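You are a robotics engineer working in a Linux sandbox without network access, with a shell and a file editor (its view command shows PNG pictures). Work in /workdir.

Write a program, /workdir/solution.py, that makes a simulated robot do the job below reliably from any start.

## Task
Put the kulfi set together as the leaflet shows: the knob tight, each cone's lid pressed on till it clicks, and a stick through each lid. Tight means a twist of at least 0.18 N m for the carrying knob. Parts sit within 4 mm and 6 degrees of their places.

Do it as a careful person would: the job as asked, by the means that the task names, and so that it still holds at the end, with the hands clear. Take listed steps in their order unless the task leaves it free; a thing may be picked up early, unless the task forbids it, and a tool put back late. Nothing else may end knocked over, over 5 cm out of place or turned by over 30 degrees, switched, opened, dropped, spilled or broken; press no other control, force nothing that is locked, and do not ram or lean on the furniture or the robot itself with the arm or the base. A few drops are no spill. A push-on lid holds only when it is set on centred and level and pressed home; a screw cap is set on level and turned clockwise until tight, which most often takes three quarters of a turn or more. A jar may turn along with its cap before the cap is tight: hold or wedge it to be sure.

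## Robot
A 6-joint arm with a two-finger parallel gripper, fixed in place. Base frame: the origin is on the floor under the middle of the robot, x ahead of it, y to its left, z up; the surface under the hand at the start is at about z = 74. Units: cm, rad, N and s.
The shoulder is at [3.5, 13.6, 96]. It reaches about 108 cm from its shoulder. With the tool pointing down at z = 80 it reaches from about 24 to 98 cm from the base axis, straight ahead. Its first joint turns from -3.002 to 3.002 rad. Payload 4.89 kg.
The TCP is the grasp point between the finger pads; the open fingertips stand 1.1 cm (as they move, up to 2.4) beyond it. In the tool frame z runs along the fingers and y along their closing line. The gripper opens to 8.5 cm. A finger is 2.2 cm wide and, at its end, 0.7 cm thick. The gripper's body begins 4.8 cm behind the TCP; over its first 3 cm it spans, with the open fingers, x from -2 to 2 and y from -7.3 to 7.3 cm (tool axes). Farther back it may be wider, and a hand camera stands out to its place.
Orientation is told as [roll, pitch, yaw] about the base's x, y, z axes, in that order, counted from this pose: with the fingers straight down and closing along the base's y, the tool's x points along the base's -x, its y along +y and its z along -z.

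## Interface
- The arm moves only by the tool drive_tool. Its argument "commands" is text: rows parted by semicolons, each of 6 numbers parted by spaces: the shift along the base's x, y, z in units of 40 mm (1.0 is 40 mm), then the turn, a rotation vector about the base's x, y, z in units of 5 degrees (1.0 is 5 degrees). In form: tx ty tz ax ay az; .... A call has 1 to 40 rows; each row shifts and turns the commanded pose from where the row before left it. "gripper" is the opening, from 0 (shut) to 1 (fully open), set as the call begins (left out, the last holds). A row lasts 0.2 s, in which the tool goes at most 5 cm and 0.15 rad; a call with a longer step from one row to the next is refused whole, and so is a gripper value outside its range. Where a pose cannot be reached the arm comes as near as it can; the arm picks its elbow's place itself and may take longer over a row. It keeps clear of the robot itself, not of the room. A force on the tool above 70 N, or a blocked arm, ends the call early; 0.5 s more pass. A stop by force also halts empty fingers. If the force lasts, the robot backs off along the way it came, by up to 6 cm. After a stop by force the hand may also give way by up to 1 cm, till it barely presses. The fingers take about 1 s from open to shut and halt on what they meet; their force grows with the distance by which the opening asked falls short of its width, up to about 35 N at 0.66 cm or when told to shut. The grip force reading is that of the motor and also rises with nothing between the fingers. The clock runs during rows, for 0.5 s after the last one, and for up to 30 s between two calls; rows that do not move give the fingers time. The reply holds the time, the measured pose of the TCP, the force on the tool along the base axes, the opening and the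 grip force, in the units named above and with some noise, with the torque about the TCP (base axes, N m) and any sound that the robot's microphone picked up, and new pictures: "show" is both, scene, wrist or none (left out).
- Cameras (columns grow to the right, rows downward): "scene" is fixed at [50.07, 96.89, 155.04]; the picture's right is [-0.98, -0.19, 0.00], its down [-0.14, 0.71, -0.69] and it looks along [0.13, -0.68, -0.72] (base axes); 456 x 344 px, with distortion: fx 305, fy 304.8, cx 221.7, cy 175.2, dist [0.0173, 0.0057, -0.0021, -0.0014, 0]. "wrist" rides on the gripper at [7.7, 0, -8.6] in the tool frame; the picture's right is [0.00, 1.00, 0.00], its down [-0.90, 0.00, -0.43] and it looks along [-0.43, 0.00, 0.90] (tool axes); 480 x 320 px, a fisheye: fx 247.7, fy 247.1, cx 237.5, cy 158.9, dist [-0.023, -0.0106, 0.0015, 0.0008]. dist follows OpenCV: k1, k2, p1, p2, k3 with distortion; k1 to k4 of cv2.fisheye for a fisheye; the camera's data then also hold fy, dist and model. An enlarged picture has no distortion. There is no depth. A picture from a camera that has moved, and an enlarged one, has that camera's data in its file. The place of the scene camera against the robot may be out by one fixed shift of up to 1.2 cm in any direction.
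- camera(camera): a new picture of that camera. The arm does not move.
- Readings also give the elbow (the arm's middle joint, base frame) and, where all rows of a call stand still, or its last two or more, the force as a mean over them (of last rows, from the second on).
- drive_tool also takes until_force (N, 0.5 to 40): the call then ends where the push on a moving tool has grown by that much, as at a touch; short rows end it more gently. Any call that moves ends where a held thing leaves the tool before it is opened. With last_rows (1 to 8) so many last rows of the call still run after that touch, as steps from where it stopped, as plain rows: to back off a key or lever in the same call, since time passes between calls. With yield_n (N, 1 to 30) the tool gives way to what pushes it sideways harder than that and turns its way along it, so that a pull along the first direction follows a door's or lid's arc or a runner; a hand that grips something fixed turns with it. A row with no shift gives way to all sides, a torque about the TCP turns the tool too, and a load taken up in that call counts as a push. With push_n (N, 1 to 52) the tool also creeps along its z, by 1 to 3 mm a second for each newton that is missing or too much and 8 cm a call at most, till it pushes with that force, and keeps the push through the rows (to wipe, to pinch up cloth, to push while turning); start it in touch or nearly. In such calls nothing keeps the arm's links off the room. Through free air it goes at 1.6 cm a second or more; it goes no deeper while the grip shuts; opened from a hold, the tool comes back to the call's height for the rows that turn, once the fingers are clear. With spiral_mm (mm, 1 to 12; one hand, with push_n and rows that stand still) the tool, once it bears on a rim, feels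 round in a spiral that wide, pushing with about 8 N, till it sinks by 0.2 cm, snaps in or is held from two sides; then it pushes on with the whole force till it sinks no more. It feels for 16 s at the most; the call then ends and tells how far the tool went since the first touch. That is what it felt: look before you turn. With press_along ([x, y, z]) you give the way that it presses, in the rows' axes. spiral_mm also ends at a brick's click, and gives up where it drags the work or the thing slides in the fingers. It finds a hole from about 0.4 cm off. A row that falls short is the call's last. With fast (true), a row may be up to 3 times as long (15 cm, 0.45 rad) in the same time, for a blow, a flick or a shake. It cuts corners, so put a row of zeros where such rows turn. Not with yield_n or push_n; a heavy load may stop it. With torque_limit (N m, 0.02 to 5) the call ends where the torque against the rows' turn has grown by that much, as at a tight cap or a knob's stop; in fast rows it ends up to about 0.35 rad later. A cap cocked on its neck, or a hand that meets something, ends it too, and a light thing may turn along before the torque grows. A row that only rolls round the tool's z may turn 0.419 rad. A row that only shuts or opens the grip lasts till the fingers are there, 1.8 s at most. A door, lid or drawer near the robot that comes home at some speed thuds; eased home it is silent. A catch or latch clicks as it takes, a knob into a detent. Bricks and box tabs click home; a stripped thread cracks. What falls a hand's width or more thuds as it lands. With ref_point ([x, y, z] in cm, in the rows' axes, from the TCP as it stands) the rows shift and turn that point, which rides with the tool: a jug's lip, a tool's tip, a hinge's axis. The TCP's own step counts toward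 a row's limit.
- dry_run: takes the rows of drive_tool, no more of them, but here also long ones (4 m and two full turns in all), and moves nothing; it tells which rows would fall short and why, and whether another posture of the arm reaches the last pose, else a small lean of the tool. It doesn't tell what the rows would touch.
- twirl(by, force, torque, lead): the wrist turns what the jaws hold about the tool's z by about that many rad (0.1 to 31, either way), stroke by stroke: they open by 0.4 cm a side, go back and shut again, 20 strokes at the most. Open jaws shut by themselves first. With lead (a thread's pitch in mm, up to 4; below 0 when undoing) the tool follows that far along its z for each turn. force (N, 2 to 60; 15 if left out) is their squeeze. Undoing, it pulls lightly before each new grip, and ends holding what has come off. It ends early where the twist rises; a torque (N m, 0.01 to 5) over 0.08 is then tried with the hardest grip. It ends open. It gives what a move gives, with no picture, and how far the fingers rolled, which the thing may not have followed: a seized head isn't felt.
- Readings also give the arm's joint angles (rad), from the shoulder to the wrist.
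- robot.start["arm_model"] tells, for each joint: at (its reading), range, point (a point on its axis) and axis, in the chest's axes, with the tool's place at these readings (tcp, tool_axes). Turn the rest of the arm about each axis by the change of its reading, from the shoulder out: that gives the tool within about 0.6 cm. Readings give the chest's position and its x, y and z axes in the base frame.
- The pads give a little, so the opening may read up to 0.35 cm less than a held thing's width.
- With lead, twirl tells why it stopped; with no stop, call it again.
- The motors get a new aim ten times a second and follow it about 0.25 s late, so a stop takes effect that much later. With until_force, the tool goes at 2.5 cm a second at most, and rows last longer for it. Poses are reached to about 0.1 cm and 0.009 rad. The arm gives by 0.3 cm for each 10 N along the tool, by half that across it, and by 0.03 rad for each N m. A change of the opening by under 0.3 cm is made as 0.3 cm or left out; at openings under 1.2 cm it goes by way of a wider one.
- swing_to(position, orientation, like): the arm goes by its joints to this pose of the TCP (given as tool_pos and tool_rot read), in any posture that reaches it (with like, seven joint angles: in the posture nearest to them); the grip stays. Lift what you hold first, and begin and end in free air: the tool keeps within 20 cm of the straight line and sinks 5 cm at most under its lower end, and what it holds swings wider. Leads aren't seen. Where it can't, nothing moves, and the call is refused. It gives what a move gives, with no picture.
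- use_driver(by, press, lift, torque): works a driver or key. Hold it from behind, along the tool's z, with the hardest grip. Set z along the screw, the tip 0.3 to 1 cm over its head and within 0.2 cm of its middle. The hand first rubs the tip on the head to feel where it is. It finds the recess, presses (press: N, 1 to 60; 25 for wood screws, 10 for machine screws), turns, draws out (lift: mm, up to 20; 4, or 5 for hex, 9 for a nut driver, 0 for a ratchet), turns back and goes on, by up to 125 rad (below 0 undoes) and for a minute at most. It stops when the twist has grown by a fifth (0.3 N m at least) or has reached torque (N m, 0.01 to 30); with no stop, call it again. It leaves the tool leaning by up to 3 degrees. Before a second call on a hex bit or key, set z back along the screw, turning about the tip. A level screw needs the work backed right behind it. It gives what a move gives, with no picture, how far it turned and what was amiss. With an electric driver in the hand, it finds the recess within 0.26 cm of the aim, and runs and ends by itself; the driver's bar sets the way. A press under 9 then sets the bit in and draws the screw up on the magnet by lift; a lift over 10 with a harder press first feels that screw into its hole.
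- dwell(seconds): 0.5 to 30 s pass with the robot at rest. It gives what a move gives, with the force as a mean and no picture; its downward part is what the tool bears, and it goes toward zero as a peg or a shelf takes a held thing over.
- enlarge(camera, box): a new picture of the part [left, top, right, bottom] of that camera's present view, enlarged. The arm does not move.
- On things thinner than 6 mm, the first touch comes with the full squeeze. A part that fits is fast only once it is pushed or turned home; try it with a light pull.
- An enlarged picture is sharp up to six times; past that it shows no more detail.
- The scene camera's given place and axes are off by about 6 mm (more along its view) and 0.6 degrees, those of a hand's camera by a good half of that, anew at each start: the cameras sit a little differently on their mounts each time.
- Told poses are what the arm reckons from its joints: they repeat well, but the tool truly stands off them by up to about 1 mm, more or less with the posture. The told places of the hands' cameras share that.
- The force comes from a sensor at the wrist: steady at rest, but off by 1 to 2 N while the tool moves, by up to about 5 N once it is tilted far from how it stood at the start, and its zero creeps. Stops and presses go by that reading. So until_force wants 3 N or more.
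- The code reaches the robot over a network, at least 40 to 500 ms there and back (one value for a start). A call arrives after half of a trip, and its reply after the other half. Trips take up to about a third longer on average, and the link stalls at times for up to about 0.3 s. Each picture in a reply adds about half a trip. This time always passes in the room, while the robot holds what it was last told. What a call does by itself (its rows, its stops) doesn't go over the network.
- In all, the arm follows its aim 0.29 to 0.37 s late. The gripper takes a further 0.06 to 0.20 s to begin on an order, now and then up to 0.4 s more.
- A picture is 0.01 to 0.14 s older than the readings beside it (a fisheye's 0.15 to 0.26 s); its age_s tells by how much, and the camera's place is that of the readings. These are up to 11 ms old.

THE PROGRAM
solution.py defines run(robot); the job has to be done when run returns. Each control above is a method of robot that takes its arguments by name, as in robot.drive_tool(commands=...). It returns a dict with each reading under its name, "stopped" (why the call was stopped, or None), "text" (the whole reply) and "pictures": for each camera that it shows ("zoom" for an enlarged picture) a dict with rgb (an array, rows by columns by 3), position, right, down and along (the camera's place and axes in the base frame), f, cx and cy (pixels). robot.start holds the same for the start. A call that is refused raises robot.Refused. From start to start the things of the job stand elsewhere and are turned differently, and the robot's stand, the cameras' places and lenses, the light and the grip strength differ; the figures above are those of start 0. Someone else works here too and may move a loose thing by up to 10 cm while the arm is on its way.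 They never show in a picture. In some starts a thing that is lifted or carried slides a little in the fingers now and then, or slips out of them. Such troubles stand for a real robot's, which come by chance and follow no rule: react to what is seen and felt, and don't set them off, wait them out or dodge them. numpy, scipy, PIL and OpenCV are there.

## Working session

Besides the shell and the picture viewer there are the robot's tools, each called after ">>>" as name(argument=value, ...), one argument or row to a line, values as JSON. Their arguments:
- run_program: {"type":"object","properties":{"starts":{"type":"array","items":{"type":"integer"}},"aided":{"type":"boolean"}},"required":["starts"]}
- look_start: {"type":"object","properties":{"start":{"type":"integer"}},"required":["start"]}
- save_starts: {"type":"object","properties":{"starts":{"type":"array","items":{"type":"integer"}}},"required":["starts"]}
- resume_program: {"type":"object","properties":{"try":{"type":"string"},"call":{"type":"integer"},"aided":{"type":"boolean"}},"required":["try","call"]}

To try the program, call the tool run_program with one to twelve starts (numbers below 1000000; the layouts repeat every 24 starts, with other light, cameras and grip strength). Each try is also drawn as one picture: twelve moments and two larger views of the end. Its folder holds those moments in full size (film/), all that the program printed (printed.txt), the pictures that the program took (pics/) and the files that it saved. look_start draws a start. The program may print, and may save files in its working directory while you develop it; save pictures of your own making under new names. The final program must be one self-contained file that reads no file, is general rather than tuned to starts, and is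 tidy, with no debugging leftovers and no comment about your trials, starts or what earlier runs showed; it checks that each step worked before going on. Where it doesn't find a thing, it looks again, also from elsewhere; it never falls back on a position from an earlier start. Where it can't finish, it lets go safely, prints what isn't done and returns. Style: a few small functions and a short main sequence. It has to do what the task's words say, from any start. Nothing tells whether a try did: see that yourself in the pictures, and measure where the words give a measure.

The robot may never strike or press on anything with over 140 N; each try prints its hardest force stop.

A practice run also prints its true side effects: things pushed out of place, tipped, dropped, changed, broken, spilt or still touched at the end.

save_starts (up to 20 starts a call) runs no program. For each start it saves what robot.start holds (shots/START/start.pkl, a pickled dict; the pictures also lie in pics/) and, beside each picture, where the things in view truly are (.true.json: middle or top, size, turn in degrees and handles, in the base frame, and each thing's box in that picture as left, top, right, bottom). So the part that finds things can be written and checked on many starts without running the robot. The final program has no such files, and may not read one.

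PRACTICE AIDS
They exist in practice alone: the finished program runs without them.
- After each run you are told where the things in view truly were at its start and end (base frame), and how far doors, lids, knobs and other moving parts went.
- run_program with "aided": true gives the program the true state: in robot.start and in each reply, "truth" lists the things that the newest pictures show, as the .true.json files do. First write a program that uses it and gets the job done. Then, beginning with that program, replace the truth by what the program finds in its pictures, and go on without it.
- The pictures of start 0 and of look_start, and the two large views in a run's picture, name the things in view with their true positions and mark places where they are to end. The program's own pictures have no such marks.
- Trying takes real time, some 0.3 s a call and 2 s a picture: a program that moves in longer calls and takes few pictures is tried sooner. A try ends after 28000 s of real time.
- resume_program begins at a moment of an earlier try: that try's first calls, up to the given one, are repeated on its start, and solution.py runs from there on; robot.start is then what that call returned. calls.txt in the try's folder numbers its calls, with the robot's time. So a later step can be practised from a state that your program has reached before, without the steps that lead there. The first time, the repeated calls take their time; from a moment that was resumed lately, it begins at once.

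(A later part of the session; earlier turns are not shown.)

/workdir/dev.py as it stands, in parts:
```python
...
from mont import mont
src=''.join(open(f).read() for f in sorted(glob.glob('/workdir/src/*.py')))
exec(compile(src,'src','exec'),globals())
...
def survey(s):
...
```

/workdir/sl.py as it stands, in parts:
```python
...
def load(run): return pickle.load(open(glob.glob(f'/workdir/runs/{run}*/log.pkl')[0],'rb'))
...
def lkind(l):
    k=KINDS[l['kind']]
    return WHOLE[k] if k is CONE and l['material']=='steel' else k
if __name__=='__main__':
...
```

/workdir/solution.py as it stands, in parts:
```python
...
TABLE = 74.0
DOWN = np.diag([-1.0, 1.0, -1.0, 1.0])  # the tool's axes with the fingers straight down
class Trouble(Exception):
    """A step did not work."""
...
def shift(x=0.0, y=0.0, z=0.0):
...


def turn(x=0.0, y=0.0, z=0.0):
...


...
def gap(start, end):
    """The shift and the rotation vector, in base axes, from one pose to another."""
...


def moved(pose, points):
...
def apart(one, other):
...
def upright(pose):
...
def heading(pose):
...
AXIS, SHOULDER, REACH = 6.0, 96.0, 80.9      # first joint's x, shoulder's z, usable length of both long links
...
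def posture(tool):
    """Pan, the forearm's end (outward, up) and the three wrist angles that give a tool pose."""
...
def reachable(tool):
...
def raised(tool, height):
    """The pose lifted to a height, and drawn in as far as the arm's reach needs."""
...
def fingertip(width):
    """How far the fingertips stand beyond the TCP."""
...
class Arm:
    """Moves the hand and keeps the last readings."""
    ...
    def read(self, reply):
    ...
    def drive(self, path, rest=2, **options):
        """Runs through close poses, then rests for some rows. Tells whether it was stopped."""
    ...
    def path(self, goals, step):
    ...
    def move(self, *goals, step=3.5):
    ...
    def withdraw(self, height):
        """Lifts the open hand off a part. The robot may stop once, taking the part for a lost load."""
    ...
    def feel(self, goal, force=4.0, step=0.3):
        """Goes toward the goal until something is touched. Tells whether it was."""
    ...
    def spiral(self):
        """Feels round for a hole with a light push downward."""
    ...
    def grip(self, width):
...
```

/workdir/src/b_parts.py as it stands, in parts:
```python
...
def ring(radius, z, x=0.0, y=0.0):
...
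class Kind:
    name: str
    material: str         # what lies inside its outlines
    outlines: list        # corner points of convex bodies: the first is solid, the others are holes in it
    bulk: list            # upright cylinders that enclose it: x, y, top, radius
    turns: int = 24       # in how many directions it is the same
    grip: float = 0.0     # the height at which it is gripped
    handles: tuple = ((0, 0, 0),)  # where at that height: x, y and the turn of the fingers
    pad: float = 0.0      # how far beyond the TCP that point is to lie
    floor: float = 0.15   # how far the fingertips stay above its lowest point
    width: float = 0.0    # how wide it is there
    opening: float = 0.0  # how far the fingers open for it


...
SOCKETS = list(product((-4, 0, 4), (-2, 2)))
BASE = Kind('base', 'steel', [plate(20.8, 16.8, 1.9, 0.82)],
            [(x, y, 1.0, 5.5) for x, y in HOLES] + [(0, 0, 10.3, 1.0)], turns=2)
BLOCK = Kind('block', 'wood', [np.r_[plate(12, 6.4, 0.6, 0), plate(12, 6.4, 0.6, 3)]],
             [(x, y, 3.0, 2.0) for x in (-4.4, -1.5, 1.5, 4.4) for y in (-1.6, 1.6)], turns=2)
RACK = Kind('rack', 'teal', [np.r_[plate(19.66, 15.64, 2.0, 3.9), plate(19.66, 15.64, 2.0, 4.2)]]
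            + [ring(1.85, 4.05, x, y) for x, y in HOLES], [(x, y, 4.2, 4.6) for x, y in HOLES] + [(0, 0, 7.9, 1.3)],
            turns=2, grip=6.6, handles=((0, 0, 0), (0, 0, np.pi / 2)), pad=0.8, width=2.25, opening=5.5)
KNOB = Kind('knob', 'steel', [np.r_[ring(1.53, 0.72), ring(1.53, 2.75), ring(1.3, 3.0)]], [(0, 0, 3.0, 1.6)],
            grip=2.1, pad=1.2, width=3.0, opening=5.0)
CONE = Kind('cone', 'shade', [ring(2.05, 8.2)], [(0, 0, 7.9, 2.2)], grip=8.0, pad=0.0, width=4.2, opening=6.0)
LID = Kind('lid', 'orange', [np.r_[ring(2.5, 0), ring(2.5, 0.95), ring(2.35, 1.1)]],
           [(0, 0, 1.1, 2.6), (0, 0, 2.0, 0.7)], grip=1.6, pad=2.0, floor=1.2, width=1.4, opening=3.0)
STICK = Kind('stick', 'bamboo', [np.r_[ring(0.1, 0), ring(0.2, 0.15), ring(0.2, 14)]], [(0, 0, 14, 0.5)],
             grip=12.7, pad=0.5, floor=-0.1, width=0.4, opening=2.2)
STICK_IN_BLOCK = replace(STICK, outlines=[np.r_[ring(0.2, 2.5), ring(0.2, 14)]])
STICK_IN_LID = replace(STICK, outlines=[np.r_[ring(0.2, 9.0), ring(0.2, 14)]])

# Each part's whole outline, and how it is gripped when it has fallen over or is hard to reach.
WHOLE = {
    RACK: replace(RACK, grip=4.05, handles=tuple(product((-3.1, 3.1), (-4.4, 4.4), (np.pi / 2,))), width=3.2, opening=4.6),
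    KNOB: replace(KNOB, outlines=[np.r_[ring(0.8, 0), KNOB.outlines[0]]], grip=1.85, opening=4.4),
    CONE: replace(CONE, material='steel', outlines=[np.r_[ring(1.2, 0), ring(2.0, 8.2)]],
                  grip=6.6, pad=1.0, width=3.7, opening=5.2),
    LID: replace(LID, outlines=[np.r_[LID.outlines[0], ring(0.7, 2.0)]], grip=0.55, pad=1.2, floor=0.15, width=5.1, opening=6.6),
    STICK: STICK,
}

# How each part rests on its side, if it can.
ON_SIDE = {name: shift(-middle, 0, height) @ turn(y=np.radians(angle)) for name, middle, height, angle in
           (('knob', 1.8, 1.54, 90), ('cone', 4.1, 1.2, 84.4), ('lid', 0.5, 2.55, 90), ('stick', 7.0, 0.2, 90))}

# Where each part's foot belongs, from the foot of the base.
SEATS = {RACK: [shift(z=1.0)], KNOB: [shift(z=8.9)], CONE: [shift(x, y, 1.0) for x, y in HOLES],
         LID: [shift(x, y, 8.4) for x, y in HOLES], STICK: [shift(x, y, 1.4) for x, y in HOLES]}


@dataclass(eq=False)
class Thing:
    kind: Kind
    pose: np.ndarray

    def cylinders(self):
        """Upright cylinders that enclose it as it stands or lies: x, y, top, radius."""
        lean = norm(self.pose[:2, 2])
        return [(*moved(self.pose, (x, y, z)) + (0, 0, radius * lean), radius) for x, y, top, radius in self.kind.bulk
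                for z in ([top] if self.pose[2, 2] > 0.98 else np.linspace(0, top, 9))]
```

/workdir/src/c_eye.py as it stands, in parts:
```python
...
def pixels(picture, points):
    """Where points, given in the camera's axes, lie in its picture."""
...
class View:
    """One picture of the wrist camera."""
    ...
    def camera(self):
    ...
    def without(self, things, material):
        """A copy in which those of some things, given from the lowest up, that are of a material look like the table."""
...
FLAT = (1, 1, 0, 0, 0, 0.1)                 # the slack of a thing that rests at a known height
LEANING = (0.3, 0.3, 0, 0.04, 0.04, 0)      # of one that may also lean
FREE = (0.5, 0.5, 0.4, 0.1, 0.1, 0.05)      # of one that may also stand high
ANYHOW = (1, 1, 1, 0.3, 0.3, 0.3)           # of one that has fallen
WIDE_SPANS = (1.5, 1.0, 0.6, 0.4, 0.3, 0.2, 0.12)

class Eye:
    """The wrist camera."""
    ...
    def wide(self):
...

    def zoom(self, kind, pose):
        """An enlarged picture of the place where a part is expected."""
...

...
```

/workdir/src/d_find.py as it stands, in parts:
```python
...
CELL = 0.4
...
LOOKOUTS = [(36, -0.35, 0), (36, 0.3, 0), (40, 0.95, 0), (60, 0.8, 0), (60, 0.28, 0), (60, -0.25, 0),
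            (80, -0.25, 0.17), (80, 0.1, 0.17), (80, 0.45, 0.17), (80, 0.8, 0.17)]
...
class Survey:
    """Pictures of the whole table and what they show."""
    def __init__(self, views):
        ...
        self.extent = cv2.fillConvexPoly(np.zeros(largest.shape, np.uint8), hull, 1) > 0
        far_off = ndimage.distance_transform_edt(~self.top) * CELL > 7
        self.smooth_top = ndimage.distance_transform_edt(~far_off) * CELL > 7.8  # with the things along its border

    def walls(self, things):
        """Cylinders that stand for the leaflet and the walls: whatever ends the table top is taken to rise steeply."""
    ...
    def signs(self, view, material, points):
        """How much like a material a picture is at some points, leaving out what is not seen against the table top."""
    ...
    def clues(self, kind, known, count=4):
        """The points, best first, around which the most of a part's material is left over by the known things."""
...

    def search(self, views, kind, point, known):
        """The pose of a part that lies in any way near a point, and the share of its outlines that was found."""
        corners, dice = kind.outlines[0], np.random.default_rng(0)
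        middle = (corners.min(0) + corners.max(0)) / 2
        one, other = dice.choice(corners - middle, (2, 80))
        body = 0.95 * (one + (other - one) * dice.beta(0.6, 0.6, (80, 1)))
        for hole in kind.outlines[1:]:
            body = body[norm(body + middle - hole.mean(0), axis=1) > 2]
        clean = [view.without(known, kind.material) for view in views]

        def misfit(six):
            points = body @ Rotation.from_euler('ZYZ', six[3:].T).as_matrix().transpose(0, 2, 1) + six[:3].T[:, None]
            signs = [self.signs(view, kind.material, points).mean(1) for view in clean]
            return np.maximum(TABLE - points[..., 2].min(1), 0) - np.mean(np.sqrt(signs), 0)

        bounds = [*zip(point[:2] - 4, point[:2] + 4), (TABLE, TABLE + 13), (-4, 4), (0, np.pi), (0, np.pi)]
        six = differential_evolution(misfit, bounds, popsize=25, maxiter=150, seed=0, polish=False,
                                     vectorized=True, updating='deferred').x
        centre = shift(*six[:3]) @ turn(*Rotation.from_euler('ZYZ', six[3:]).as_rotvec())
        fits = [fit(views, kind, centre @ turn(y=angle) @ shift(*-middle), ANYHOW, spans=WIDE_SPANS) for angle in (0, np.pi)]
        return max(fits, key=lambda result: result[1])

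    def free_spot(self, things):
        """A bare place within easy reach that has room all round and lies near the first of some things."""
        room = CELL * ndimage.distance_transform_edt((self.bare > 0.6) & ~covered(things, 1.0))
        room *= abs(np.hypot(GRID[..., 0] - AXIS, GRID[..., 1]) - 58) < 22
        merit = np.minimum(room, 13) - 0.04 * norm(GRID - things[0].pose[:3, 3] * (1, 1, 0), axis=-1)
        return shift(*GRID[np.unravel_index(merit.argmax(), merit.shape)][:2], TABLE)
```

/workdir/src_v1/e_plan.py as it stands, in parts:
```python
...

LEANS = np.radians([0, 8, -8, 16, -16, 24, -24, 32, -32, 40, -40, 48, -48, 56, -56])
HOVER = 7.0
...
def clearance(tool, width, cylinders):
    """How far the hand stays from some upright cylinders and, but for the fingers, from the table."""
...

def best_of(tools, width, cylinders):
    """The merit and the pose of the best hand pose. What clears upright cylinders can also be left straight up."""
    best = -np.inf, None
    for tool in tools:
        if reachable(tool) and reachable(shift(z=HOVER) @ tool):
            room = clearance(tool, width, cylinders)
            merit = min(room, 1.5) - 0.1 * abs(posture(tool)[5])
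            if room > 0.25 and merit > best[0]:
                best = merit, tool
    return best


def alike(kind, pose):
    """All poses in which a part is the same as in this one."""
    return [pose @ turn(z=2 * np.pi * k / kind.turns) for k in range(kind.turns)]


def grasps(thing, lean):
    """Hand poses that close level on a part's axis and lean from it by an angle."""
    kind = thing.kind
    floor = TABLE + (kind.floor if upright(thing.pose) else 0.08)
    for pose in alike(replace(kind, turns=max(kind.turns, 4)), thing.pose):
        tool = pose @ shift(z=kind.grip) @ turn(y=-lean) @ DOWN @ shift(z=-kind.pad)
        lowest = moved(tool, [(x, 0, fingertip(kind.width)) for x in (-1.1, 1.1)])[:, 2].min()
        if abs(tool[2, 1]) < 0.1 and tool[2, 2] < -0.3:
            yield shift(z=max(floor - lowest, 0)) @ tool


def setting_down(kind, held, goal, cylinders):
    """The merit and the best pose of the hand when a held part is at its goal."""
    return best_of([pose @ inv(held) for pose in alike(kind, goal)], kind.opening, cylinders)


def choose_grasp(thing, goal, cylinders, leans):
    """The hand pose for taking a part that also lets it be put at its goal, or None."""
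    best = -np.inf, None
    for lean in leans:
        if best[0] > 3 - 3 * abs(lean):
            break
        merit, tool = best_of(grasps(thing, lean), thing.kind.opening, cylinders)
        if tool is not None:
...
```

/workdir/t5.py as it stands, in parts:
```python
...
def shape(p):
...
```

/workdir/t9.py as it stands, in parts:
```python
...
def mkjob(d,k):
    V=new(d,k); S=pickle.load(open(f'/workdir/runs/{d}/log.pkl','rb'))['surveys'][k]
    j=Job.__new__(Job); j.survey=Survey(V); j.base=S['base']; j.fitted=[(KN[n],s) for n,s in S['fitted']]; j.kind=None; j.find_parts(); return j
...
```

View /workdir/v/a.png

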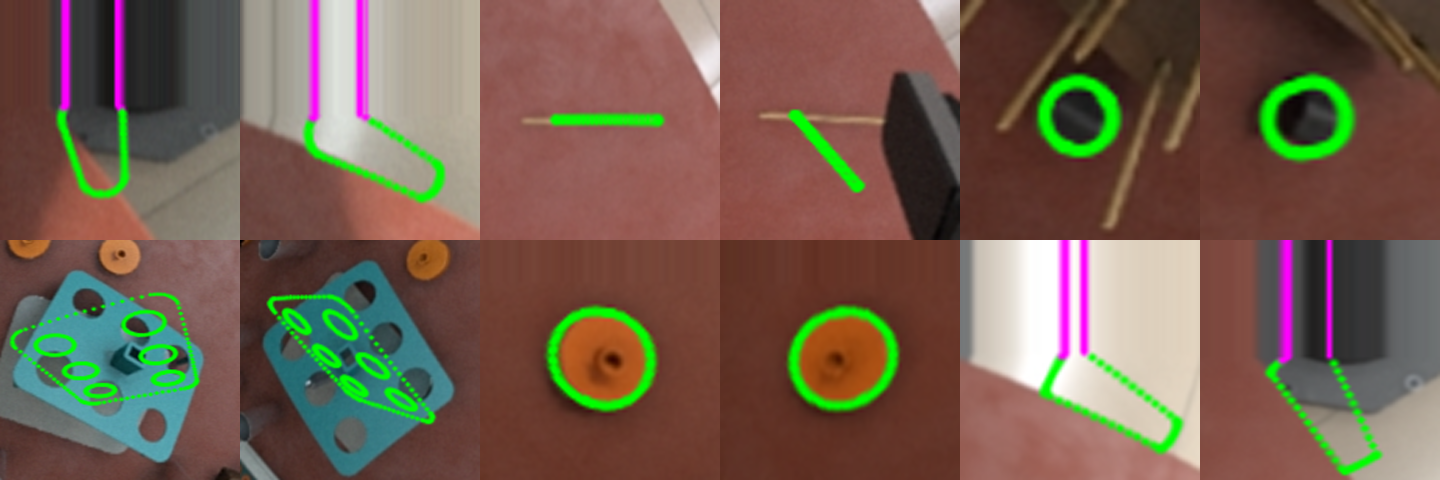

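```bash
cd /workdir && python3 - <<'E'
def sub(f,a,b):
    s=open(f).read(); assert s.count(a)==1,(f,a,s.count(a)); open(f,'w').write(s.replace(a,b))
def between(f,a,b,new):
    s=open(f).read(); i=s.index(a); j=s.index(b,i) if b else len(s); open(f,'w').write(s[:i]+new+s[j:])
f='src/b_parts.py'
sub(f,"handles: tuple = ((0, 0, 0),)  # where at that height: x, y and the turn of the fingers","handles: tuple = (np.eye(4),)  # the places for the fingers, from that point")
sub(f,"handles=((0, 0, 0), (0, 0, np.pi / 2))","handles=(np.eye(4), turn(z=np.pi / 2))")
between(f,"# Each part's whole outline","# Where each part's foot",'''# Each part's whole outline, and how it is gripped when it has fallen over or is hard to reach.
WHOLE = {
    RACK: replace(RACK, grip=4.05, width=3.2, opening=4.6,
                  handles=[shift(x, y) @ turn(z=np.pi / 2) for x in (-3.1, 3.1) for y in (-4.4, 4.4)]),
    KNOB: replace(KNOB, outlines=[np.r_[ring(0.8, 0), KNOB.outlines[0]]], grip=1.85, opening=4.4),
    CONE: replace(CONE, material='steel', outlines=[np.r_[ring(1.2, 0), ring(2.0, 8.2)]], grip=6.6,
                  handles=[shift(z=z) for z in (0, -1.8, -3.6)], pad=1.0, width=3.7, opening=5.2),
    LID: replace(LID, outlines=[np.r_[LID.outlines[0], ring(0.7, 2.0)]], grip=0.55, pad=1.2, floor=0.15, width=5.1, opening=6.6),
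    STICK: replace(STICK, grip=7.0, handles=[shift(z=z) for z in (0, -3, 3, -5.7, 5.7)]),
}


def lying(middle, height, angle):
    return shift(-middle, 0, height) @ turn(y=np.radians(angle))


# How each part can rest on the table: upright, on its side, upside down.
RESTS = {'rack': [np.eye(4)], 'knob': [np.eye(4), lying(1.5, 1.54, 90), lying(0, 3.0, 180)],
         'cone': [np.eye(4), lying(4.1, 1.2, 84.4), lying(0, 8.2, 180)],
         'lid': [np.eye(4), lying(1.0, 2.55, 90), lying(0, 2.0, 180)], 'stick': [lying(7.0, 0.2, 90)]}

''')
sub(f,'''    def cylinders(self):''','''    def stands(self):
        return self.pose[2, 2] > 0.99 and self.pose[2, 3] < TABLE + 0.8

    def lowest(self):
        return min(self.pose[2, 3], moved(self.pose, WHOLE[self.kind].outlines[0])[:, 2].min())

    def cylinders(self):''')

f='src/c_eye.py'
between(f,"    def zoom(self, kind, pose):",None,'''    def zoom(self, points):
        """An enlarged picture of some points and a margin round them."""
        points = moved(inv(self.arm.tool @ self.on_tool), points)
        corners = np.c_[pixels(self.lens, points)]
        margin = 1.5 * self.lens['f'] / norm(points, axis=1).min()
        size = self.lens['rgb'].shape[1::-1]
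        box = np.clip([corners.min(0) - margin, corners.max(0) + margin], 0, size).astype(int)
        if min(box[1] - box[0]) < 20:
            raise Trouble('the place to look at is out of sight')
        return View(self, self.arm.robot.enlarge(camera='wrist', box=box.ravel().tolist())['pictures']['zoom'])

    def measure(self, kind, guess, *slacks, least=0.3, others=()):
        """Looks closely at a part and gives its pose. A later slack counts only where it fits clearly better."""
        view = self.zoom(moved(guess, kind.outlines[0]))
        starts = [(guess, WIDE_SPANS)] + [(pose, WIDE_SPANS[3:]) for pose in (guess, *others)]
        fits = [(*fit([view], kind, pose, slack, spans=spans), 0.08 * rank)
                for rank, slack in enumerate(slacks) for pose, spans in starts[::-1]]
        pose, share, _ = max(fits, key=lambda result: result[1] - result[2])
        if share < least:
            raise Trouble(f'the {kind.name} is not where it was expected')
        return pose

    def calibrate(self, pose):
        """Looks at the base from all round to learn how the camera sits on the hand. Gives the base's pose."""
        x, y = pose[:2, 3]
        views = []
        for spin, height, side in ((0, 30, -9), (0, 30, 9), (1.6, 22, 0), (0, 18, 0), (-1.6, 22, 0), (-2.5, 28, 0)):
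            goal = shift(x, y, TABLE) @ turn(z=np.arctan2(y, x - AXIS) + spin) @ shift(1, side) @ DOWN
            self.arm.travel(raised(goal, TABLE + height), TABLE + 18)
            views.append(self.zoom(moved(pose, BASE.outlines[0])))
        pose, share = fit(views, BASE, pose, FLAT, mount_slack=(0.5,) * 3 + (0.01,) * 3, spans=WIDE_SPANS[1:])
        if share < 0.7:
            self.mount = np.eye(4)
            raise Trouble('the pictures of the base do not agree')
        return pose
''')
sub(f,"WIDE_SPANS = (1.5, 1.0, 0.6, 0.4, 0.3, 0.2, 0.12)","WIDE_SPANS = (2.0, 1.3, 0.9, 0.6, 0.3, 0.2, 0.12)")

f='src/d_find.py'
sub(f,"far_off = ndimage.distance_transform_edt(~self.top) * CELL > 7","far_off = np.pad(ndimage.distance_transform_edt(~self.top)[1:-1, 1:-1] * CELL > 7, 1, constant_values=True)")
between(f,"    def search(self","    def free_spot",'''    def search(self, views, kind, point, known):
        """The pose of a part that lies in any way near a point, and the share of its outlines that was found."""
        corners, dice = kind.outlines[0], np.random.default_rng(0)
        middle = (corners.min(0) + corners.max(0)) / 2
        one, other = dice.choice(corners - middle, (2, 80))
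        body = 0.95 * (one + (other - one) * dice.beta(0.6, 0.6, (80, 1)))
        for hole in kind.outlines[1:]:
            body = body[norm(body + middle - hole.mean(0), axis=1) > 2]
        clean = [view.without(known, kind.material) for view in views]

        def misfit(six):
            points = body @ Rotation.from_euler('ZYZ', six[3:].T).as_matrix().transpose(0, 2, 1) + six[:3].T[:, None]
            cover = 0
            for view in clean:
                flat = moved(inv(view.camera), points)
                flat = flat[..., :2] / flat[..., 2:] * norm(view.camera[:3, 3] - point)
                flat -= flat.mean(1, keepdims=True)
                area = np.linalg.det(flat.transpose(0, 2, 1) @ flat) ** 0.5
                cover += np.sqrt(self.signs(view, kind.material, points).mean(1) * area ** 0.5)
            return -cover * np.exp(np.minimum(points[..., 2].min(1) - TABLE, 0))

        bounds = [*zip(point[:2] - 4, point[:2] + 4), (TABLE, TABLE + 13), (-4, 4), (0, np.pi), (0, np.pi)]
        six = differential_evolution(misfit, bounds, strategy='randtobest1bin', popsize=30, maxiter=120, tol=0, seed=0,
                                     polish=False, vectorized=True, updating='deferred').x
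        centre = shift(*six[:3]) @ turn(*Rotation.from_euler('ZYZ', six[3:]).as_rotvec())
        fits = [(*fit(views, kind, centre @ turn(y=angle) @ shift(*-middle), ANYHOW, spans=WIDE_SPANS[1:]), 0) for angle in (0, np.pi)]
        yaws = six[3] + six[5] * (kind.turns == 2) + np.arange(8) * np.pi / 4
        fits += [(*fit(views, kind, shift(*six[:2], TABLE) @ turn(z=yaw) @ rest, FLAT, spans=WIDE_SPANS[1:]), 0.15)
                 for rest in RESTS[kind.name] for yaw in yaws]
        return max(fits, key=lambda result: result[1] + result[2] + 0.02 * result[0][2, 2])[:2]

''')

f='src/e_plan.py'
sub(f,"LEANS = np.radians([0, 8, -8, 16, -16, 24, -24, 32, -32, 40, -40, 48, -48, 56, -56])","LEANS = np.radians([0, *range(8, 170, 8), -8, -16])")
between(f,"def best_of(",None,'''def best_of(tools, width, cylinders):
    """The merit and the pose of the best hand pose. What clears upright cylinders can also be left straight up."""
    best = -np.inf, None
    for tool in tools:
        tilt = np.arccos(min(-tool[2, 2], 1))
        if tilt < 1.25 and reachable(tool) and reachable(shift(z=HOVER) @ tool):
            room = clearance(tool, width, cylinders)
            merit = min(room, 1.5) - 0.1 * abs(posture(tool)[5]) - tilt * (1.3 + tilt)
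            if room > 0.25 and merit > best[0]:
                best = merit, tool
    return best


def alike(kind, pose):
    """All poses in which a part is the same as in this one."""
    return [pose @ turn(z=2 * np.pi * k / kind.turns) for k in range(kind.turns)]


def nearest_alike(kind, pose, other):
    return max(alike(kind, pose), key=lambda each: np.sum(each[:3, :3] * other[:3, :3]))


def grasps(thing, hold, handle, lean):
    """Hand poses that close across a part's axis and lean from it by an angle."""
    floor = thing.lowest() + hold.floor
    for pose in alike(hold, thing.pose):
        tool = pose @ shift(z=hold.grip) @ handle @ turn(y=-lean) @ DOWN @ shift(z=-hold.pad)
        lowest = moved(tool, [(x, 0, fingertip(hold.width)) for x in (-1.1, 1.1)])[:, 2].min()
        if upright(thing.pose) or abs(tool[2, 1]) < 0.14:
            yield shift(z=max(floor - lowest, 0)) @ tool


def setting_down(hold, held, goals, cylinders):
    """The merit and the best pose of the hand when a held part is at one of some goals."""
    return best_of([pose @ inv(held) for goal in goals for pose in alike(hold, goal)], hold.opening, cylinders)


def choose_grasp(thing, hold, goals, cylinders, leans):
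    """The hand pose for taking a part that also lets it be put at one of some goals, or None."""
    best = -np.inf, None
    around = cylinders - np.outer(cylinders[:, 2] < thing.lowest() + 0.6, (0, 0, 0.8, 0))  # what it lies on may be touched
    for handle, lean in product(hold.handles, leans):
        merit, tool = best_of(grasps(thing, hold, handle, lean), hold.opening, around)
        merit -= 0.1 * abs(handle[2, 3])
        if merit + 1.5 > best[0]:
            merit += setting_down(hold, inv(tool) @ thing.pose, goals, cylinders)[0]
            best = max(best, (merit, tool), key=lambda option: option[0])
    return best[1]
''')
open('src/f_job.py','w').write('''

# ---------------------------------------------------------------- knowing what is where

CLEAR = TABLE + 17.0  # a level above everything that stands on the table


class Scene:
    """The things on the table and how they are found."""

    def __init__(self, robot):
        self.arm = Arm(robot)
        self.eye = Eye(self.arm)
        self.base = self.survey = None
        self.walls = np.zeros((0, 4))
        self.loose = None                 # the things that are not fitted yet
        self.fitted = []                  # the kind and the seat of each part that is in its place
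        self.hold = self.held = None      # how the part in the hand is held, and its pose in the tool's axes

    def things(self):
        return [Thing(BASE, self.base)] + [Thing(kind, self.base @ seat) for kind, seat in self.fitted] + (self.loose or [])

    def free_seats(self, kind):
        return [seat for seat in SEATS[kind] if not any(seat is taken for _, taken in self.fitted)]

    def in_seat(self, kind, pose, seat):
        goal = self.base @ seat
        return apart(goal, pose) < 0.9 and abs(goal[2, 3] - pose[2, 3]) < 1.0 and pose[2, 2] > 0.98

    def obstacles(self, but=None):
        return np.r_[[cylinder for thing in self.things() if thing is not but for cylinder in thing.cylinders()], self.walls]

    def travel(self, goal):
        """Takes the hand to a pose, keeping it and its load above everything on the way."""
        hang = 3.0
        if self.hold:
            below = self.arm.tool[2, 3] - moved(self.arm.tool @ self.held, self.hold.outlines[0])[:, 2].min()
            hang = max(hang, below, norm(self.held[:3, 3]) + 1.0)
        self.arm.travel(goal, CLEAR + hang)

    def circle(self, point, radius):
        """Enlarged pictures of a place from four sides."""
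        views = []
        frame = shift(*point[:2], TABLE) @ turn(z=np.arctan2(point[1], point[0] - AXIS))
        for spin, back in ((-1.5, 9), (0, 9), (0, -8), (1.5, 9)):
            goals = [raised(frame @ shift(-inward) @ turn(z=spin) @ shift(-back) @ DOWN, TABLE + 25) for inward in range(0, 25, 6)]
            self.travel(next((goal for goal in goals if clearance(goal, 8.5, self.obstacles()) > 2), goals[-1]))
            views.append(self.eye.zoom(np.r_[ring(radius, point[2] - 2, *point[:2]), ring(radius, point[2] + 3, *point[:2])]))
        return views

    def look_around(self):
        """Looks over the whole table and finds the base and, with an empty hand, every loose part."""
        views = []
        if not self.hold:
            self.arm.move(raised(self.arm.aim, CLEAR + 3))
            self.arm.grip(8.5)
        for distance, bearing, lean in LOOKOUTS:
            self.travel(shift(AXIS) @ turn(z=bearing) @ shift(distance, 0, TABLE + 34) @ turn(y=-lean) @ DOWN)
            views.append(self.eye.wide())
        if self.eye.table_colour is None:
            self.eye.table_colour = np.median([view.picture['rgb'][40:190, 120:360] for view in views[:6]], (0, 1, 2))
        self.survey = Survey(views)
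        close = self.find_base()
        if not self.hold:
            doubtful = self.find_standing()
            self.walls = self.survey.walls(self.things() + doubtful)
            for kind in SEATS:
                for _ in range(len(self.free_seats(kind)) - sum(thing.kind is kind for thing in self.loose)):
                    self.hunt(kind, close, doubtful)

    def find_base(self):
        """Finds the base, by the rack once that is on it. Gives the close pictures that it took."""
        kind, seat = (RACK, SEATS[RACK][0]) if self.fitted else (BASE, np.eye(4))
        found = self.survey.find(kind, kind.material, moved(seat, kind.outlines[0])[:, 2].max(), 1, rest=seat, least=0.05)
        if self.base is None:
            if not found:
                raise Trouble('the base is not to be seen')
            self.base = self.eye.calibrate(found[0])
            return []
        for guess in found + [self.base @ seat]:
            views = self.circle(guess[:3, 3] + (0, 0, 6), 12)
            pose, share = fit(views, kind, guess, FLAT, spans=WIDE_SPANS[1:])
            if share > 0.25:
                self.base = nearest_alike(kind, pose, self.base) @ inv(seat)
                break
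        return views

    def find_standing(self):
        """Finds the parts that stand on the table. Those that are new in their places are given back as doubtful."""
        before, self.loose = self.loose, []

        def find(kind, material, height, **how):
            poses = self.survey.find(kind, material, height, len(self.free_seats(kind)), self.things(), **how)
            self.loose += [Thing(kind, pose) for pose in poses]

        find(RACK, 'teal', 4.0)
        find(LID, 'orange', 1.0, least=0.3)
        blocks = [(block, [fit(self.survey.views, STICK_IN_BLOCK, block @ shift(x, y, 0.5), LEANING) for x, y in SOCKETS])
                  for block in self.survey.find(BLOCK, 'wood', 2.5, 3, self.things(), least=0.15)]
        if blocks:
            block, fits = max(blocks, key=lambda each: sum(share for _, share in each[1] if share > 0.3))
            fits = sorted(fits, key=lambda result: -result[1])[:len(self.free_seats(STICK))]
            self.loose += [Thing(BLOCK, block)] + [Thing(STICK, stood_up(pose)) for pose, share in fits if share > 0.3]
        find(CONE, 'dark', 8.2)
        find(KNOB, 'dark', 1.8)
        doubtful = [thing for thing in self.loose if before is not None and thing.kind is not BLOCK and not any(
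            old.kind is thing.kind and old.stands() and apart(old.pose, thing.pose) < 1.5 for old in before)]
        self.loose = [thing for thing in self.loose if thing not in doubtful]
        return doubtful

    def hunt(self, kind, close, doubtful):
        """Looks for a part that has fallen or was moved: in a free seat, where one seemed to stand, then anywhere."""
        for seat in self.free_seats(kind) if close else []:
            pose, share = fit(close, STICK_IN_LID if kind is STICK else kind, self.base @ seat, FREE)
            if share > 0.5 and self.in_seat(kind, pose, seat) and all(apart(pose, thing.pose) > 1 for thing in self.loose):
                return self.loose.append(Thing(kind, pose))
        whole, best = WHOLE[kind], (None, 0.4)
        points = [moved(thing.pose, whole.outlines[0]).mean(0) for thing in doubtful if thing.kind is kind]
        for point in points[:1] + list(self.survey.clues(whole, self.things() + doubtful)):
            views = self.circle(point, np.ptp(whole.outlines[0], axis=0).max() / 2 + 3.5)
            best = max(best, self.survey.search(views, whole, point, self.things()), key=lambda result: result[1])
            if best[1] > 0.65:
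                break
        if points:
            doubtful.remove(next(thing for thing in doubtful if thing.kind is kind))
        if best[0] is not None:
            self.loose.append(Thing(kind, best[0]))


def stood_up(pose):
    """The pose of a stick that leans in its hole, if it stood upright."""
    return shift(*moved(pose, (0, 0, 1.5))[:2], TABLE + 0.5) @ turn(z=heading(pose))


# ---------------------------------------------------------------- taking a part and setting it down

class Job(Scene):
    """The steps that all parts have in common."""

    def free_spot(self):
        return self.survey.free_spot(self.things())

    def resting_places(self, kind):
        """The poses of a part that stands in a free place, and those of one that lies there."""
        spot = self.free_spot()
        return [[spot @ turn(z=k * np.pi / 4) @ rest for k in range(1 if upright(rest) and kind.turns > 2 else 8)]
                for rest in RESTS[kind.name][:2]]

    def hover(self, tool, width):
        """Takes the empty hand to above a pose."""
        self.arm.move(raised(self.arm.aim, CLEAR + 3))
        if abs(self.arm.width - width) > 0.3:
            self.arm.grip(width)
        self.travel(shift(z=HOVER) @ tool)

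    def descend(self, tool):
        self.arm.move(shift(z=HOVER - 1) @ tool)
        self.arm.feel(tool, force=6.0, step=0.5)
        if self.arm.tool[2, 3] > tool[2, 3] + 0.6:
            raise Trouble('the hand met something on its way down')

    def measure(self, thing, hold):
        """The pose of a loose part, from close by."""
        if hold is STICK and thing.stands():
            leans = [thing.pose @ shift(z=1.5) @ turn(x, y) @ shift(z=-1.5) for x, y in product((-0.06, 0, 0.06), repeat=2)]
            return stood_up(self.eye.measure(STICK_IN_BLOCK, thing.pose, LEANING, least=0.6, others=leans))
        return self.eye.measure(hold, thing.pose, FLAT, least=0.45 if thing.stands() else 0.2)

    def pick(self, thing, hold, tool):
        """Takes a part with a hand pose, after looking from above and again just before the fingers close."""
        arm, offset = self.arm, inv(thing.pose) @ tool
        self.loose.remove(thing)
        self.hover(tool, hold.opening)
        thing.pose = self.measure(thing, hold)
        tool = thing.pose @ offset
        self.descend(tool)
        pose = self.measure(thing, hold)
        if apart(pose @ offset, tool) > 0.6:
            raise Trouble('it has moved')
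        arm.grip(0)
        self.hold, self.held = hold, inv(arm.tool) @ pose
        if not hold.width * 0.5 < arm.width < hold.width + 0.6:
            self.let_go()
            raise Trouble('the fingers did not close on it')
        arm.move(shift(z=4) @ tool, step=1.5)

    def check_hold(self):
        if not self.hold or self.arm.width < self.hold.width * 0.5:
            self.hold = None
            raise Trouble('it is not in the fingers')

    def let_go(self):
        self.hold = None
        self.arm.grip(self.arm.width + 1.2)

    def fetch(self, kind, goal):
        """Takes a fallen part of a kind, else the nearest. One that cannot go straight to its goal is set down in a free place."""
        for thing in sorted((thing for thing in self.loose if thing.kind is kind),
                            key=lambda thing: (thing.stands(), apart(thing.pose, shift(AXIS)))):
            cylinders = self.obstacles(but=thing)
            holds = [kind, WHOLE[kind]] if upright(thing.pose) else [WHOLE[kind]]
            if kind in holds or kind is STICK:
                tool = choose_grasp(thing, kind, [goal], cylinders, LEANS[:1] if kind is KNOB else LEANS)
                if tool is not None:
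                    return self.pick(thing, kind, tool)
            for goals, hold in product(self.resting_places(kind), holds):
                tool = choose_grasp(thing, hold, goals, cylinders, LEANS)
                if tool is not None:
                    self.pick(thing, hold, tool)
                    pose = self.put_down()
                    return self.loose.append(Thing(kind, pose)) if hold is kind and upright(pose) else self.look_around()
        raise Trouble('none is in sight and in reach')

    def carry(self, goals, height):
        """Brings the held part to a height above one of some goals, and gives that goal."""
        tool = setting_down(self.hold, self.held, goals, self.obstacles())[1]
        if tool is None:
            raise Trouble('there is no room to put it')
        self.travel(shift(z=height) @ tool)
        self.check_hold()
        return tool @ self.held

    def inspect(self):
        """Sees how the held part lies in the fingers."""
        slacks = (SWINGING,) if self.hold is STICK else (FLAT, FREE)
        self.held = inv(self.arm.tool) @ self.eye.measure(self.hold, self.arm.tool @ self.held, *slacks)

    def sight(self, kind, pose, least=0.3):
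        """Measures a fitted part, past the one in the fingers."""
        aim = self.arm.aim
        if aim[2, 2] > -0.93:
            self.travel(shift(*pose[:2, 3], aim[2, 3] + 3) @ turn(z=heading(aim @ DOWN)) @ DOWN)
        return self.eye.measure(kind, pose, FLAT, least=least)

    def check_base(self):
        """Finds the base anew by the rack on it."""
        self.base = self.sight(RACK, self.base @ SEATS[RACK][0], least=0.2) @ inv(SEATS[RACK][0])

    def lower(self, goal, free, caught=np.inf):
        """Sets the held part straight down on its goal, by touch from a height on. Gives how far above it it stopped.

        Where it is caught higher than it should be, it is eased in by a light push, and then by feeling round.
        """
        arm = self.arm
        tool = nearest_alike(self.hold, goal, arm.tool @ self.held) @ inv(self.held)
        arm.move(shift(z=max(arm.tool[2, 3] - tool[2, 3], free + 1.5)) @ tool, shift(z=free + 0.5) @ tool, step=2.0)
        arm.aim = arm.tool  # so that the next move takes out what the arm fell short
        arm.move(shift(z=free) @ tool)
        touched = arm.feel(shift(z=-1.5) @ tool)
        if arm.tool[2, 3] - tool[2, 3] > caught:
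            arm.feel(shift(z=-1.0) @ tool, force=8.0, step=0.2)
        if arm.tool[2, 3] - tool[2, 3] > caught:
            arm.spiral()
        self.check_hold()
        if not touched:
            raise Trouble('it met nothing')
        return arm.tool[2, 3] - tool[2, 3]

    def put_down(self):
        """Sets the held part on the table in a free place, upright if it can be. Gives its pose."""
        places = self.resting_places(self.hold)
        goal = self.carry(next((goals for goals in places if setting_down(
            self.hold, self.held, goals, self.obstacles())[1] is not None), []), 4.5)
        self.inspect()
        self.lower(goal, 3.0)
        self.let_go()
        self.arm.withdraw(HOVER)
        return goal

    def confirm(self, kind, seat):
        """Draws the hand back and checks that a part is in its place."""
        goal = self.base @ seat
        self.arm.withdraw(HOVER)
        pose = self.eye.measure(STICK_IN_LID if kind is STICK else kind, goal, LEANING if kind is STICK else FLAT, FREE)
        if not self.in_seat(kind, pose, seat) or abs(goal[2, 3] - pose[2, 3]) > 0.45:
            raise Trouble('it is not in its place')
        self.fitted.append((kind, seat))

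    def recover(self, thorough):
        """Backs off after a trouble. Unless it is to be thorough, a part still in the hand gets another try as it is."""
        self.arm.drive([], rest=3)
        if self.hold and self.arm.width < self.hold.width * 0.5:
            self.hold = None
        if self.hold in SEATS and not thorough:
            return
        if self.hold and self.hold is not STICK:
            self.put_down()
        self.arm.withdraw(2.0)
        self.look_around()


# ---------------------------------------------------------------- the leaflet's steps

def place_rack(job, seat):
    goal = job.carry([job.base @ seat], 11.5)
    job.inspect()
    if job.lower(goal, 8.0, caught=2.2) > 2.2:
        raise Trouble('it did not go down the post')
    job.let_go()


def place_knob(job, seat):
    job.carry([job.base @ seat], 6.0)
    job.inspect()
    job.check_base()
    if not 0.3 < job.lower(job.base @ seat, 2.8, caught=1.0) < 1.0:
        raise Trouble('it did not go onto the thread')


def tighten_knob(job, seat):
    arm = job.arm
    if not job.hold:
        tool = choose_grasp(Thing(KNOB, job.base @ seat @ shift(z=0.4)), KNOB, [job.base @ seat], job.obstacles(), LEANS[:1])
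        job.hover(tool, KNOB.opening)
        job.descend(tool)
    job.hold = None
    for _ in range(5):
        arm.read(arm.robot.twirl(by=31, lead=1.25, torque=0.27))
        arm.aim = arm.tool
        if 'rose to the torque' in arm.reply['text']:
            return
    raise Trouble('it does not get tight')


def place_cone(job, seat):
    job.carry([job.base @ seat], 9.5)
    job.inspect()
    job.check_base()
    if job.lower(job.base @ seat, 6.0) > 1.8:
        raise Trouble('it did not go into its hole')
    job.let_go()


def place_lid(job, seat):
    job.carry([job.base @ seat], 13.0)
    job.inspect()
    goal = job.sight(CONE, job.base @ seat @ shift(z=-7.4)) @ shift(z=7.4)
    if job.lower(goal, 2.0, caught=0.65) > 0.65:
        raise Trouble('it did not go onto its cone')
    job.hold = None
    job.arm.grip(2.3)


def press_lid(job, seat):
    """Presses a lid home with a fingertip on each side of its boss."""
    arm = job.arm
    presses = alike(LID, job.base @ seat @ shift(z=1.1 + fingertip(2.3)))
    press = max(presses, key=lambda pose: (pose @ DOWN)[:3, 0] @ arm.tool[:3, 0]) @ DOWN
    job.hover(press, 2.3)
    lid = job.eye.measure(LID, job.base @ seat @ shift(z=0.15), FLAT, FREE)
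    press[:2, 3] = lid[:2, 3]
    arm.move(shift(z=1.5) @ press)
    arm.sounds = ''
    for _ in range(2):
        arm.feel(shift(z=-0.3) @ press, step=0.15)
    if arm.tool[2, 3] > press[2, 3] + 0.33:
        arm.move(shift(z=0.2) @ arm.aim)
        arm.grip(0)
        job.hold, job.held = LID, inv(arm.tool) @ shift(*lid[:2, 3], arm.tool[2, 3] - 3.7) @ turn(z=heading(lid))
        raise Trouble('it sits askew')
    unloaded = arm.force[2]
    while 'snap' not in arm.sounds:
        if arm.force[2] - unloaded > 46 or arm.aim[2, 3] < press[2, 3] - 3.2:
            raise Trouble('it did not click')
        arm.drive(arm.path([shift(z=-0.25) @ arm.aim], 0.13))


def place_stick(job, seat):
    arm = job.arm
    spot = job.carry([job.free_spot()], 5.0)
    slid = job.lower(spot, 3.5)  # the table shows how far the stick has slid in the fingers
    job.held = job.held @ shift(z=-slid)
    arm.move(shift(z=1.5) @ arm.aim)
    job.inspect()
    job.carry([job.base @ seat], 14.5)
    goal = job.sight(LID, job.base @ seat @ shift(z=7.0)) @ shift(z=-7.0)
    for offset in (0, 0.5, -0.5, 1.0, -1.0):
        across = turn(z=heading(arm.tool @ DOWN)) @ (offset, 0, 0, 0)  # the camera is least sure along its line of sight
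        if job.lower(shift(*across[:3]) @ goal, 12.0) < 3.0:
            return job.let_go()
        arm.move(shift(z=4.0) @ arm.aim)
    raise Trouble('it did not go through its lid')


STEPS = [(RACK, place_rack, None), (KNOB, place_knob, tighten_knob), (CONE, place_cone, None),
         (LID, place_lid, press_lid), (STICK, place_stick, None)]


def install(job, kind, place, fasten):
    """Fits one more part of a kind. One that was found in a seat already is only fastened there."""
    found = [(thing, seat) for thing in job.loose for seat in job.free_seats(kind)
             if thing.kind is kind and job.in_seat(kind, thing.pose, seat)]
    if found and not job.hold:
        thing, seat = found[0]
        job.loose.remove(thing)
        job.hover(grasp_over(job, thing), kind.opening)
    else:
        seat = job.free_seats(kind)[0]
        for _ in range(4):
            if not job.hold:
                job.fetch(kind, job.base @ seat)
        job.check_hold()
        place(job, seat)
    if fasten:
        fasten(job, seat)
    job.confirm(kind, seat)


def grasp_over(job, thing):
    return shift(*moved(thing.pose, (0, 0, thing.kind.grip))) @ turn(z=posture(job.base @ DOWN)[0]) @ DOWN


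def persist(job, kind, place, fasten):
    """Tries to fit a part until it is in its place."""
    for attempt in range(8):
        try:
            if attempt or job.loose is None:
                job.recover(thorough=attempt % 3 == 0)
            return install(job, kind, place, fasten)
        except (Trouble, job.arm.robot.Refused) as trouble:
            print(f'{kind.name}: {trouble}')
    raise Trouble(f'a {kind.name} could not be fitted')


def run(robot):
    job = Job(robot)
    try:
        for kind, place, fasten in STEPS:
            while job.free_seats(kind):
                persist(job, kind, place, fasten)
        print('The kulfi set is put together.')
    except Trouble as trouble:
        print(f'Not done: {trouble}.')
    job.arm.move(raised(job.arm.aim, TABLE + 34))
''')
sub('src/c_eye.py',"ANYHOW =","SWINGING = (0.15, 0.15, 0, 0.1, 0.1, 0)     # of a stick in the fingers\nANYHOW =")
E
cat > dbg.py <<'E'


# ================================================================ dev logging
import pickle, time as _time, traceback, builtins
_LOG = []; _EV = []; _J = {}; _CALLS = []; _RESUME = None; _DROPS = {}; _STOP_AFTER = 99
np.set_printoptions(precision=2, suppress=True, linewidth=200)
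def _f(a, n=2): return ','.join(f'{x:.{n}f}' for x in np.ravel(a))
def _ev(*a):
    _EV.append(f"[{_J.get('n', 0)} t{_J['job'].arm.reply['time_s'] if 'job' in _J else 0:.0f}] " + ' '.join(str(x) for x in a))
def _vname(k): return [n for n, v in globals().items() if v is k][0] if k in SEATS or k in (BASE, BLOCK, STICK_IN_BLOCK, STICK_IN_LID) else f'WHOLE[{k.name.upper()}]'
def _pack(v):
    p = dict(v.picture); p['rgb'] = cv2.imencode('.jpg', p['rgb'], [1, 96, cv2.IMWRITE_JPEG_SAMPLING_FACTOR, cv2.IMWRITE_JPEG_SAMPLING_FACTOR_444])[1]
    return dict(pic=p, tool=v.tool, width=v.width, mount=v.eye.mount, table=v.eye.table_colour)
class _Robot:
    def __init__(s, r):
        s._r = r; s.start = r.start; s.Refused = r.Refused
        if not r.start.get('pictures', {}).get('wrist'): s.start = dict(r.start, pictures=s.camera(camera='wrist')['pictures'])
    def __getattr__(s, k):
        f = getattr(s._r, k)
        def g(**a):
            _J['n'] = _J.get('n', 0) + 1
            r = f(**a)
            if 'tool_pos' in r: _CALLS.append((_J['n'], k, {x: y for x, y in a.items() if x != 'commands'}, {x: r.get(x) for x in ('time_s', 'tool_pos', 'tool_rot', 'ft_force', 'width', 'stopped', 'heard')}))
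            if k == 'twirl': _ev('twirl', _f(r['tool_pos']), _f(r['torque']), r['text'].split('\n')[-1][:70])
            elif k == 'drive_tool' and (r['stopped'] or r.get('heard')):
                why = r['stopped'] or ''
                _ev('touch' if 'as was asked' in why else 'SPIRAL' if 'spiral_mm' in a else 'left' if 'left the tool' in why and r['width'] > 1 else 'STOP' if why else 'sound', _f(r['tool_pos']), _f(r['ft_force'], 0), r['width'], r.get('heard') or '', '' if 'as was asked' in why else why[11:65])
            return r
        return g
_fit = fit
def fit(*a, **k):
    r = _fit(*a, **k); _J.setdefault('fits', []).append(r); _J['view'] = a[0][0]; return r
_measure = Eye.measure
def _m(self, kind, guess, *slacks, **k):
    _J['fits'] = []
    try: return _measure(self, kind, guess, *slacks, **k)
    finally:
        if _J['fits']:
            fits = _J['fits']; per = len(fits) // len(slacks); best = int(np.argmax([s - 0.08 * (i // per) for i, (_, s) in enumerate(fits)]))
            pose, share = fits[best]; v = _J['view']; piv = shift(z=kind.grip if kind is not STICK else 0)
            g = gap(inv(v.tool) @ guess @ piv, inv(v.tool) @ pose @ piv); tag = traceback.extract_stack()[-2].name
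            _ev(f'#{len(_LOG)} {tag} {kind.name} q={share:.2f}' + ('F' if best >= per else ''), _f(pose[:3, 3]), 'd', _f(g[:3]), _f(np.degrees(g[3:]), 0))
            _LOG.append(dict(_pack(v), kind=kind.name, var=_vname(kind), material=kind.material, guess=guess, pose=pose, share=share, slacks=slacks, tag=tag, call=_J['n']))
Eye.measure = _m
def _things(L): return [(t.kind.name, t.pose) for t in L]
_search = Survey.search
def _s(self, views, kind, point, known):
    r = _search(self, views, kind, point, known)
    _J.setdefault('hunts', []).append(dict(views=[_pack(v) for v in views], kind=kind.name, point=point, known=_things(known), result=r, survey=len(_J.get('surveys', []))))
    _ev('HUNT', len(_J['hunts']) - 1, kind.name, _f(point, 1), f'q={r[1]:.2f}', _f(r[0][:3, 3], 1), 'axis', _f(r[0][:3, 2])); return r
Survey.search = _s
def _state(self): _J.setdefault('states', {})[_J['n']] = dict(base=self.base, mount=self.eye.mount, table=self.eye.table_colour, n=len(self.fitted), loose=_things(self.loose or []), fitted=[(k.name, [s is x for x in SEATS[k]].index(True)) for k, s in self.fitted])
_look = Scene.look_around
def _l(self):
    old = self.survey
    try: _look(self)
    finally:
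        if self.survey is not old:
            _J.setdefault('surveys', []).append(dict(views=[dict(pic=v.picture, tool=v.tool, width=v.width) for v in self.survey.views], mount=self.eye.mount, table=self.eye.table_colour, base=self.base, fitted=[(k.name, s) for k, s in self.fitted], loose=_things(self.loose or [])))
            _ev('SURVEY', ' '.join(f"{t.kind.name[0]}{'' if t.stands() else '*'}({t.pose[0, 3]:.0f},{t.pose[1, 3]:.0f})" for t in self.loose or [])); _state(self)
Scene.look_around = _l
_pick = Job.pick
def _p(self, thing, hold, tool):
    _ev('pick', _vname(hold), _f(thing.pose[:3, 3], 1), 'tilt', round(float(np.degrees(np.arccos(-tool[2, 2].clip(-1, 1))))), 'spin', posture(tool)[5].round(1), 'room', round(clearance(tool, hold.opening, self.obstacles(thing)), 1))
    try: _pick(self, thing, hold, tool); _ev('width', self.arm.width)
    finally: _state(self)
    _J['picks'] = _J.get('picks', 0) + 1
    if _J['picks'] in _DROPS: _DROPS[_J['picks']](self)
Job.pick = _p
def _drop(dx, dy, z=None, tilt=0, absolute=False):
    def f(job):
        at = shift(dx, dy, TABLE) if absolute else job.base @ shift(dx, dy)
        hang = job.arm.tool[2, 3] - (job.arm.tool @ job.held)[2, 3]
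        job.travel(shift(*at[:2, 3], TABLE + (z or 17) + hang) @ turn(z=heading(job.arm.aim @ DOWN)) @ turn(y=-tilt) @ DOWN)
        job.arm.grip(job.arm.width + 2); job.arm.drive([], rest=8); job.hold = None; _ev('DROPPED', _f(job.arm.tool[:3, 3], 1)); raise Trouble('dropped on purpose')
    return f
_lower = Job.lower
def _lo(self, goal, *a, **k):
    r = _lower(self, goal, *a, **k); _ev('lowered', self.hold.name if goal[2, 3] > TABLE + 0.9 and upright(goal) else 'table', f'{r:.2f}', 'off', _f((self.arm.tool @ self.held)[:2, 3] - goal[:2, 3])); return r
Job.lower = _lo
_conf = Job.confirm
def _cf(self, kind, seat):
    _conf(self, kind, seat); _ev('FITTED', len(self.fitted)); _state(self)
    if len(self.fitted) >= _STOP_AFTER: raise SystemExit
Job.confirm = _cf
_init = Scene.__init__
def _i(self, robot):
    _init(self, robot); _J['job'] = self
    if _RESUME:
        K = {k.name: k for k in (*SEATS, BLOCK)}; A = np.array
        self.base, self.eye.mount, self.eye.table_colour = A(_RESUME['base']), A(_RESUME['mount']), A(_RESUME['table'])
        self.fitted = [(K[n], SEATS[K[n]][i]) for n, i in _RESUME['fitted']]
        self.loose = [Thing(K[n], A(p)) for n, p in _RESUME['loose']]; _J['n'] = _RESUME['call'] + _J.get('n', 0)
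        self.recover(True)
Scene.__init__ = _i
def print(*a): _ev('PRINT', *a); builtins.print(*[str(x)[:60] for x in a])
_run = run
def run(robot):
    t0 = _time.time()
    try: _run(_Robot(robot))
    except SystemExit: pass
    except Exception: _ev(traceback.format_exc()); builtins.print(traceback.format_exc()[-300:])
    finally:
        _ev('real', round(_time.time() - t0)); open('events.txt', 'w').write('\n'.join(_EV) + '\n')
        pickle.dump(dict(log=_LOG, surveys=_J.get('surveys'), calls=_CALLS, states=_J.get('states'), hunts=_J.get('hunts')), open('log.pkl', 'wb'))
E
cat > mk.py <<'E'
# python3 mk.py                      -> dev build
# python3 mk.py RUNDIR CALL [extra]  -> dev build that resumes with the state known at that call; extra = python lines
import sys,glob,pickle,re,numpy as np
src=''.join(open(f).read() for f in sorted(glob.glob('src/*.py')))+open('dbg.py').read()
if len(sys.argv)>2:
    d,call=sys.argv[1],int(sys.argv[2]); L=pickle.load(open(f'runs/{d}/log.pkl','rb')); S=L.get('states') or {}
    names=['rack','knob']+['cone']*6+['lid']*6+['stick']*6
    if S and 'loose' in next(iter(S.values())): st=dict(S[max(k for k in S if k<=call)])
    else:
        n=max([0]+[k for k,v in S.items() if v['call']<=call]); s0=L['surveys'][0]
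        st=dict(S[n]) if n else dict(base=s0['base'],mount=s0['mount'],table=s0['table'])
        st['fitted']=[(k,names[:i].count(k)) for i,k in enumerate(names[:n])]; loose=[]
        for l in open(f'runs/{d}/events.txt'):
            w=l.split()
            if int(w[0][1:])>call: break
            if w[2]=='SURVEY': loose=[({x[0]:x for x in names+['block']}[m[0]],float(m[1]),float(m[2])) for m in re.findall(r'(\w)\*?\((-?\d+),(-?\d+)\)',l)]
            if w[2]=='pick': x,y,_=map(float,w[4].split(',')); loose=[t for t in loose if not(t[0]==w[3] and np.hypot(t[1]-x,t[2]-y)<1.5)]
        st['loose']=[(k,np.array([[1,0,0,x],[0,1,0,y],[0,0,1,74],[0,0,0,1.]])) for k,x,y in loose]
    st['call']=call
    plain=lambda o: o.round(6).tolist() if isinstance(o,np.ndarray) else [plain(x) for x in o] if isinstance(o,(list,tuple)) else o
    src+='_RESUME = '+repr({k:plain(v) for k,v in st.items()})+'\n'
    src+='\n'.join(sys.argv[3:])+'\n'
elif len(sys.argv)>1: src+=sys.argv[1]+'\n'
open('solution.py','w').write(src); compile(src,'s','exec')
E
sed -i "s/    return WHOLE\[k\] if k is CONE/    if 'var' in l: return eval(l['var'])\n    return WHOLE[k] if k is CONE/" sl.py
python3 mk.py 023_start74 410 '_STOP_AFTER=17'; grep -c . solution.py; grep FITTED runs/023_start74/events.txt | tail -7 | head -4
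```

```text
1007
[339 t931] FITTED 13
[362 t981] FITTED 14
[381 t1028] FITTED 15
[400 t1076] FITTED 16
```

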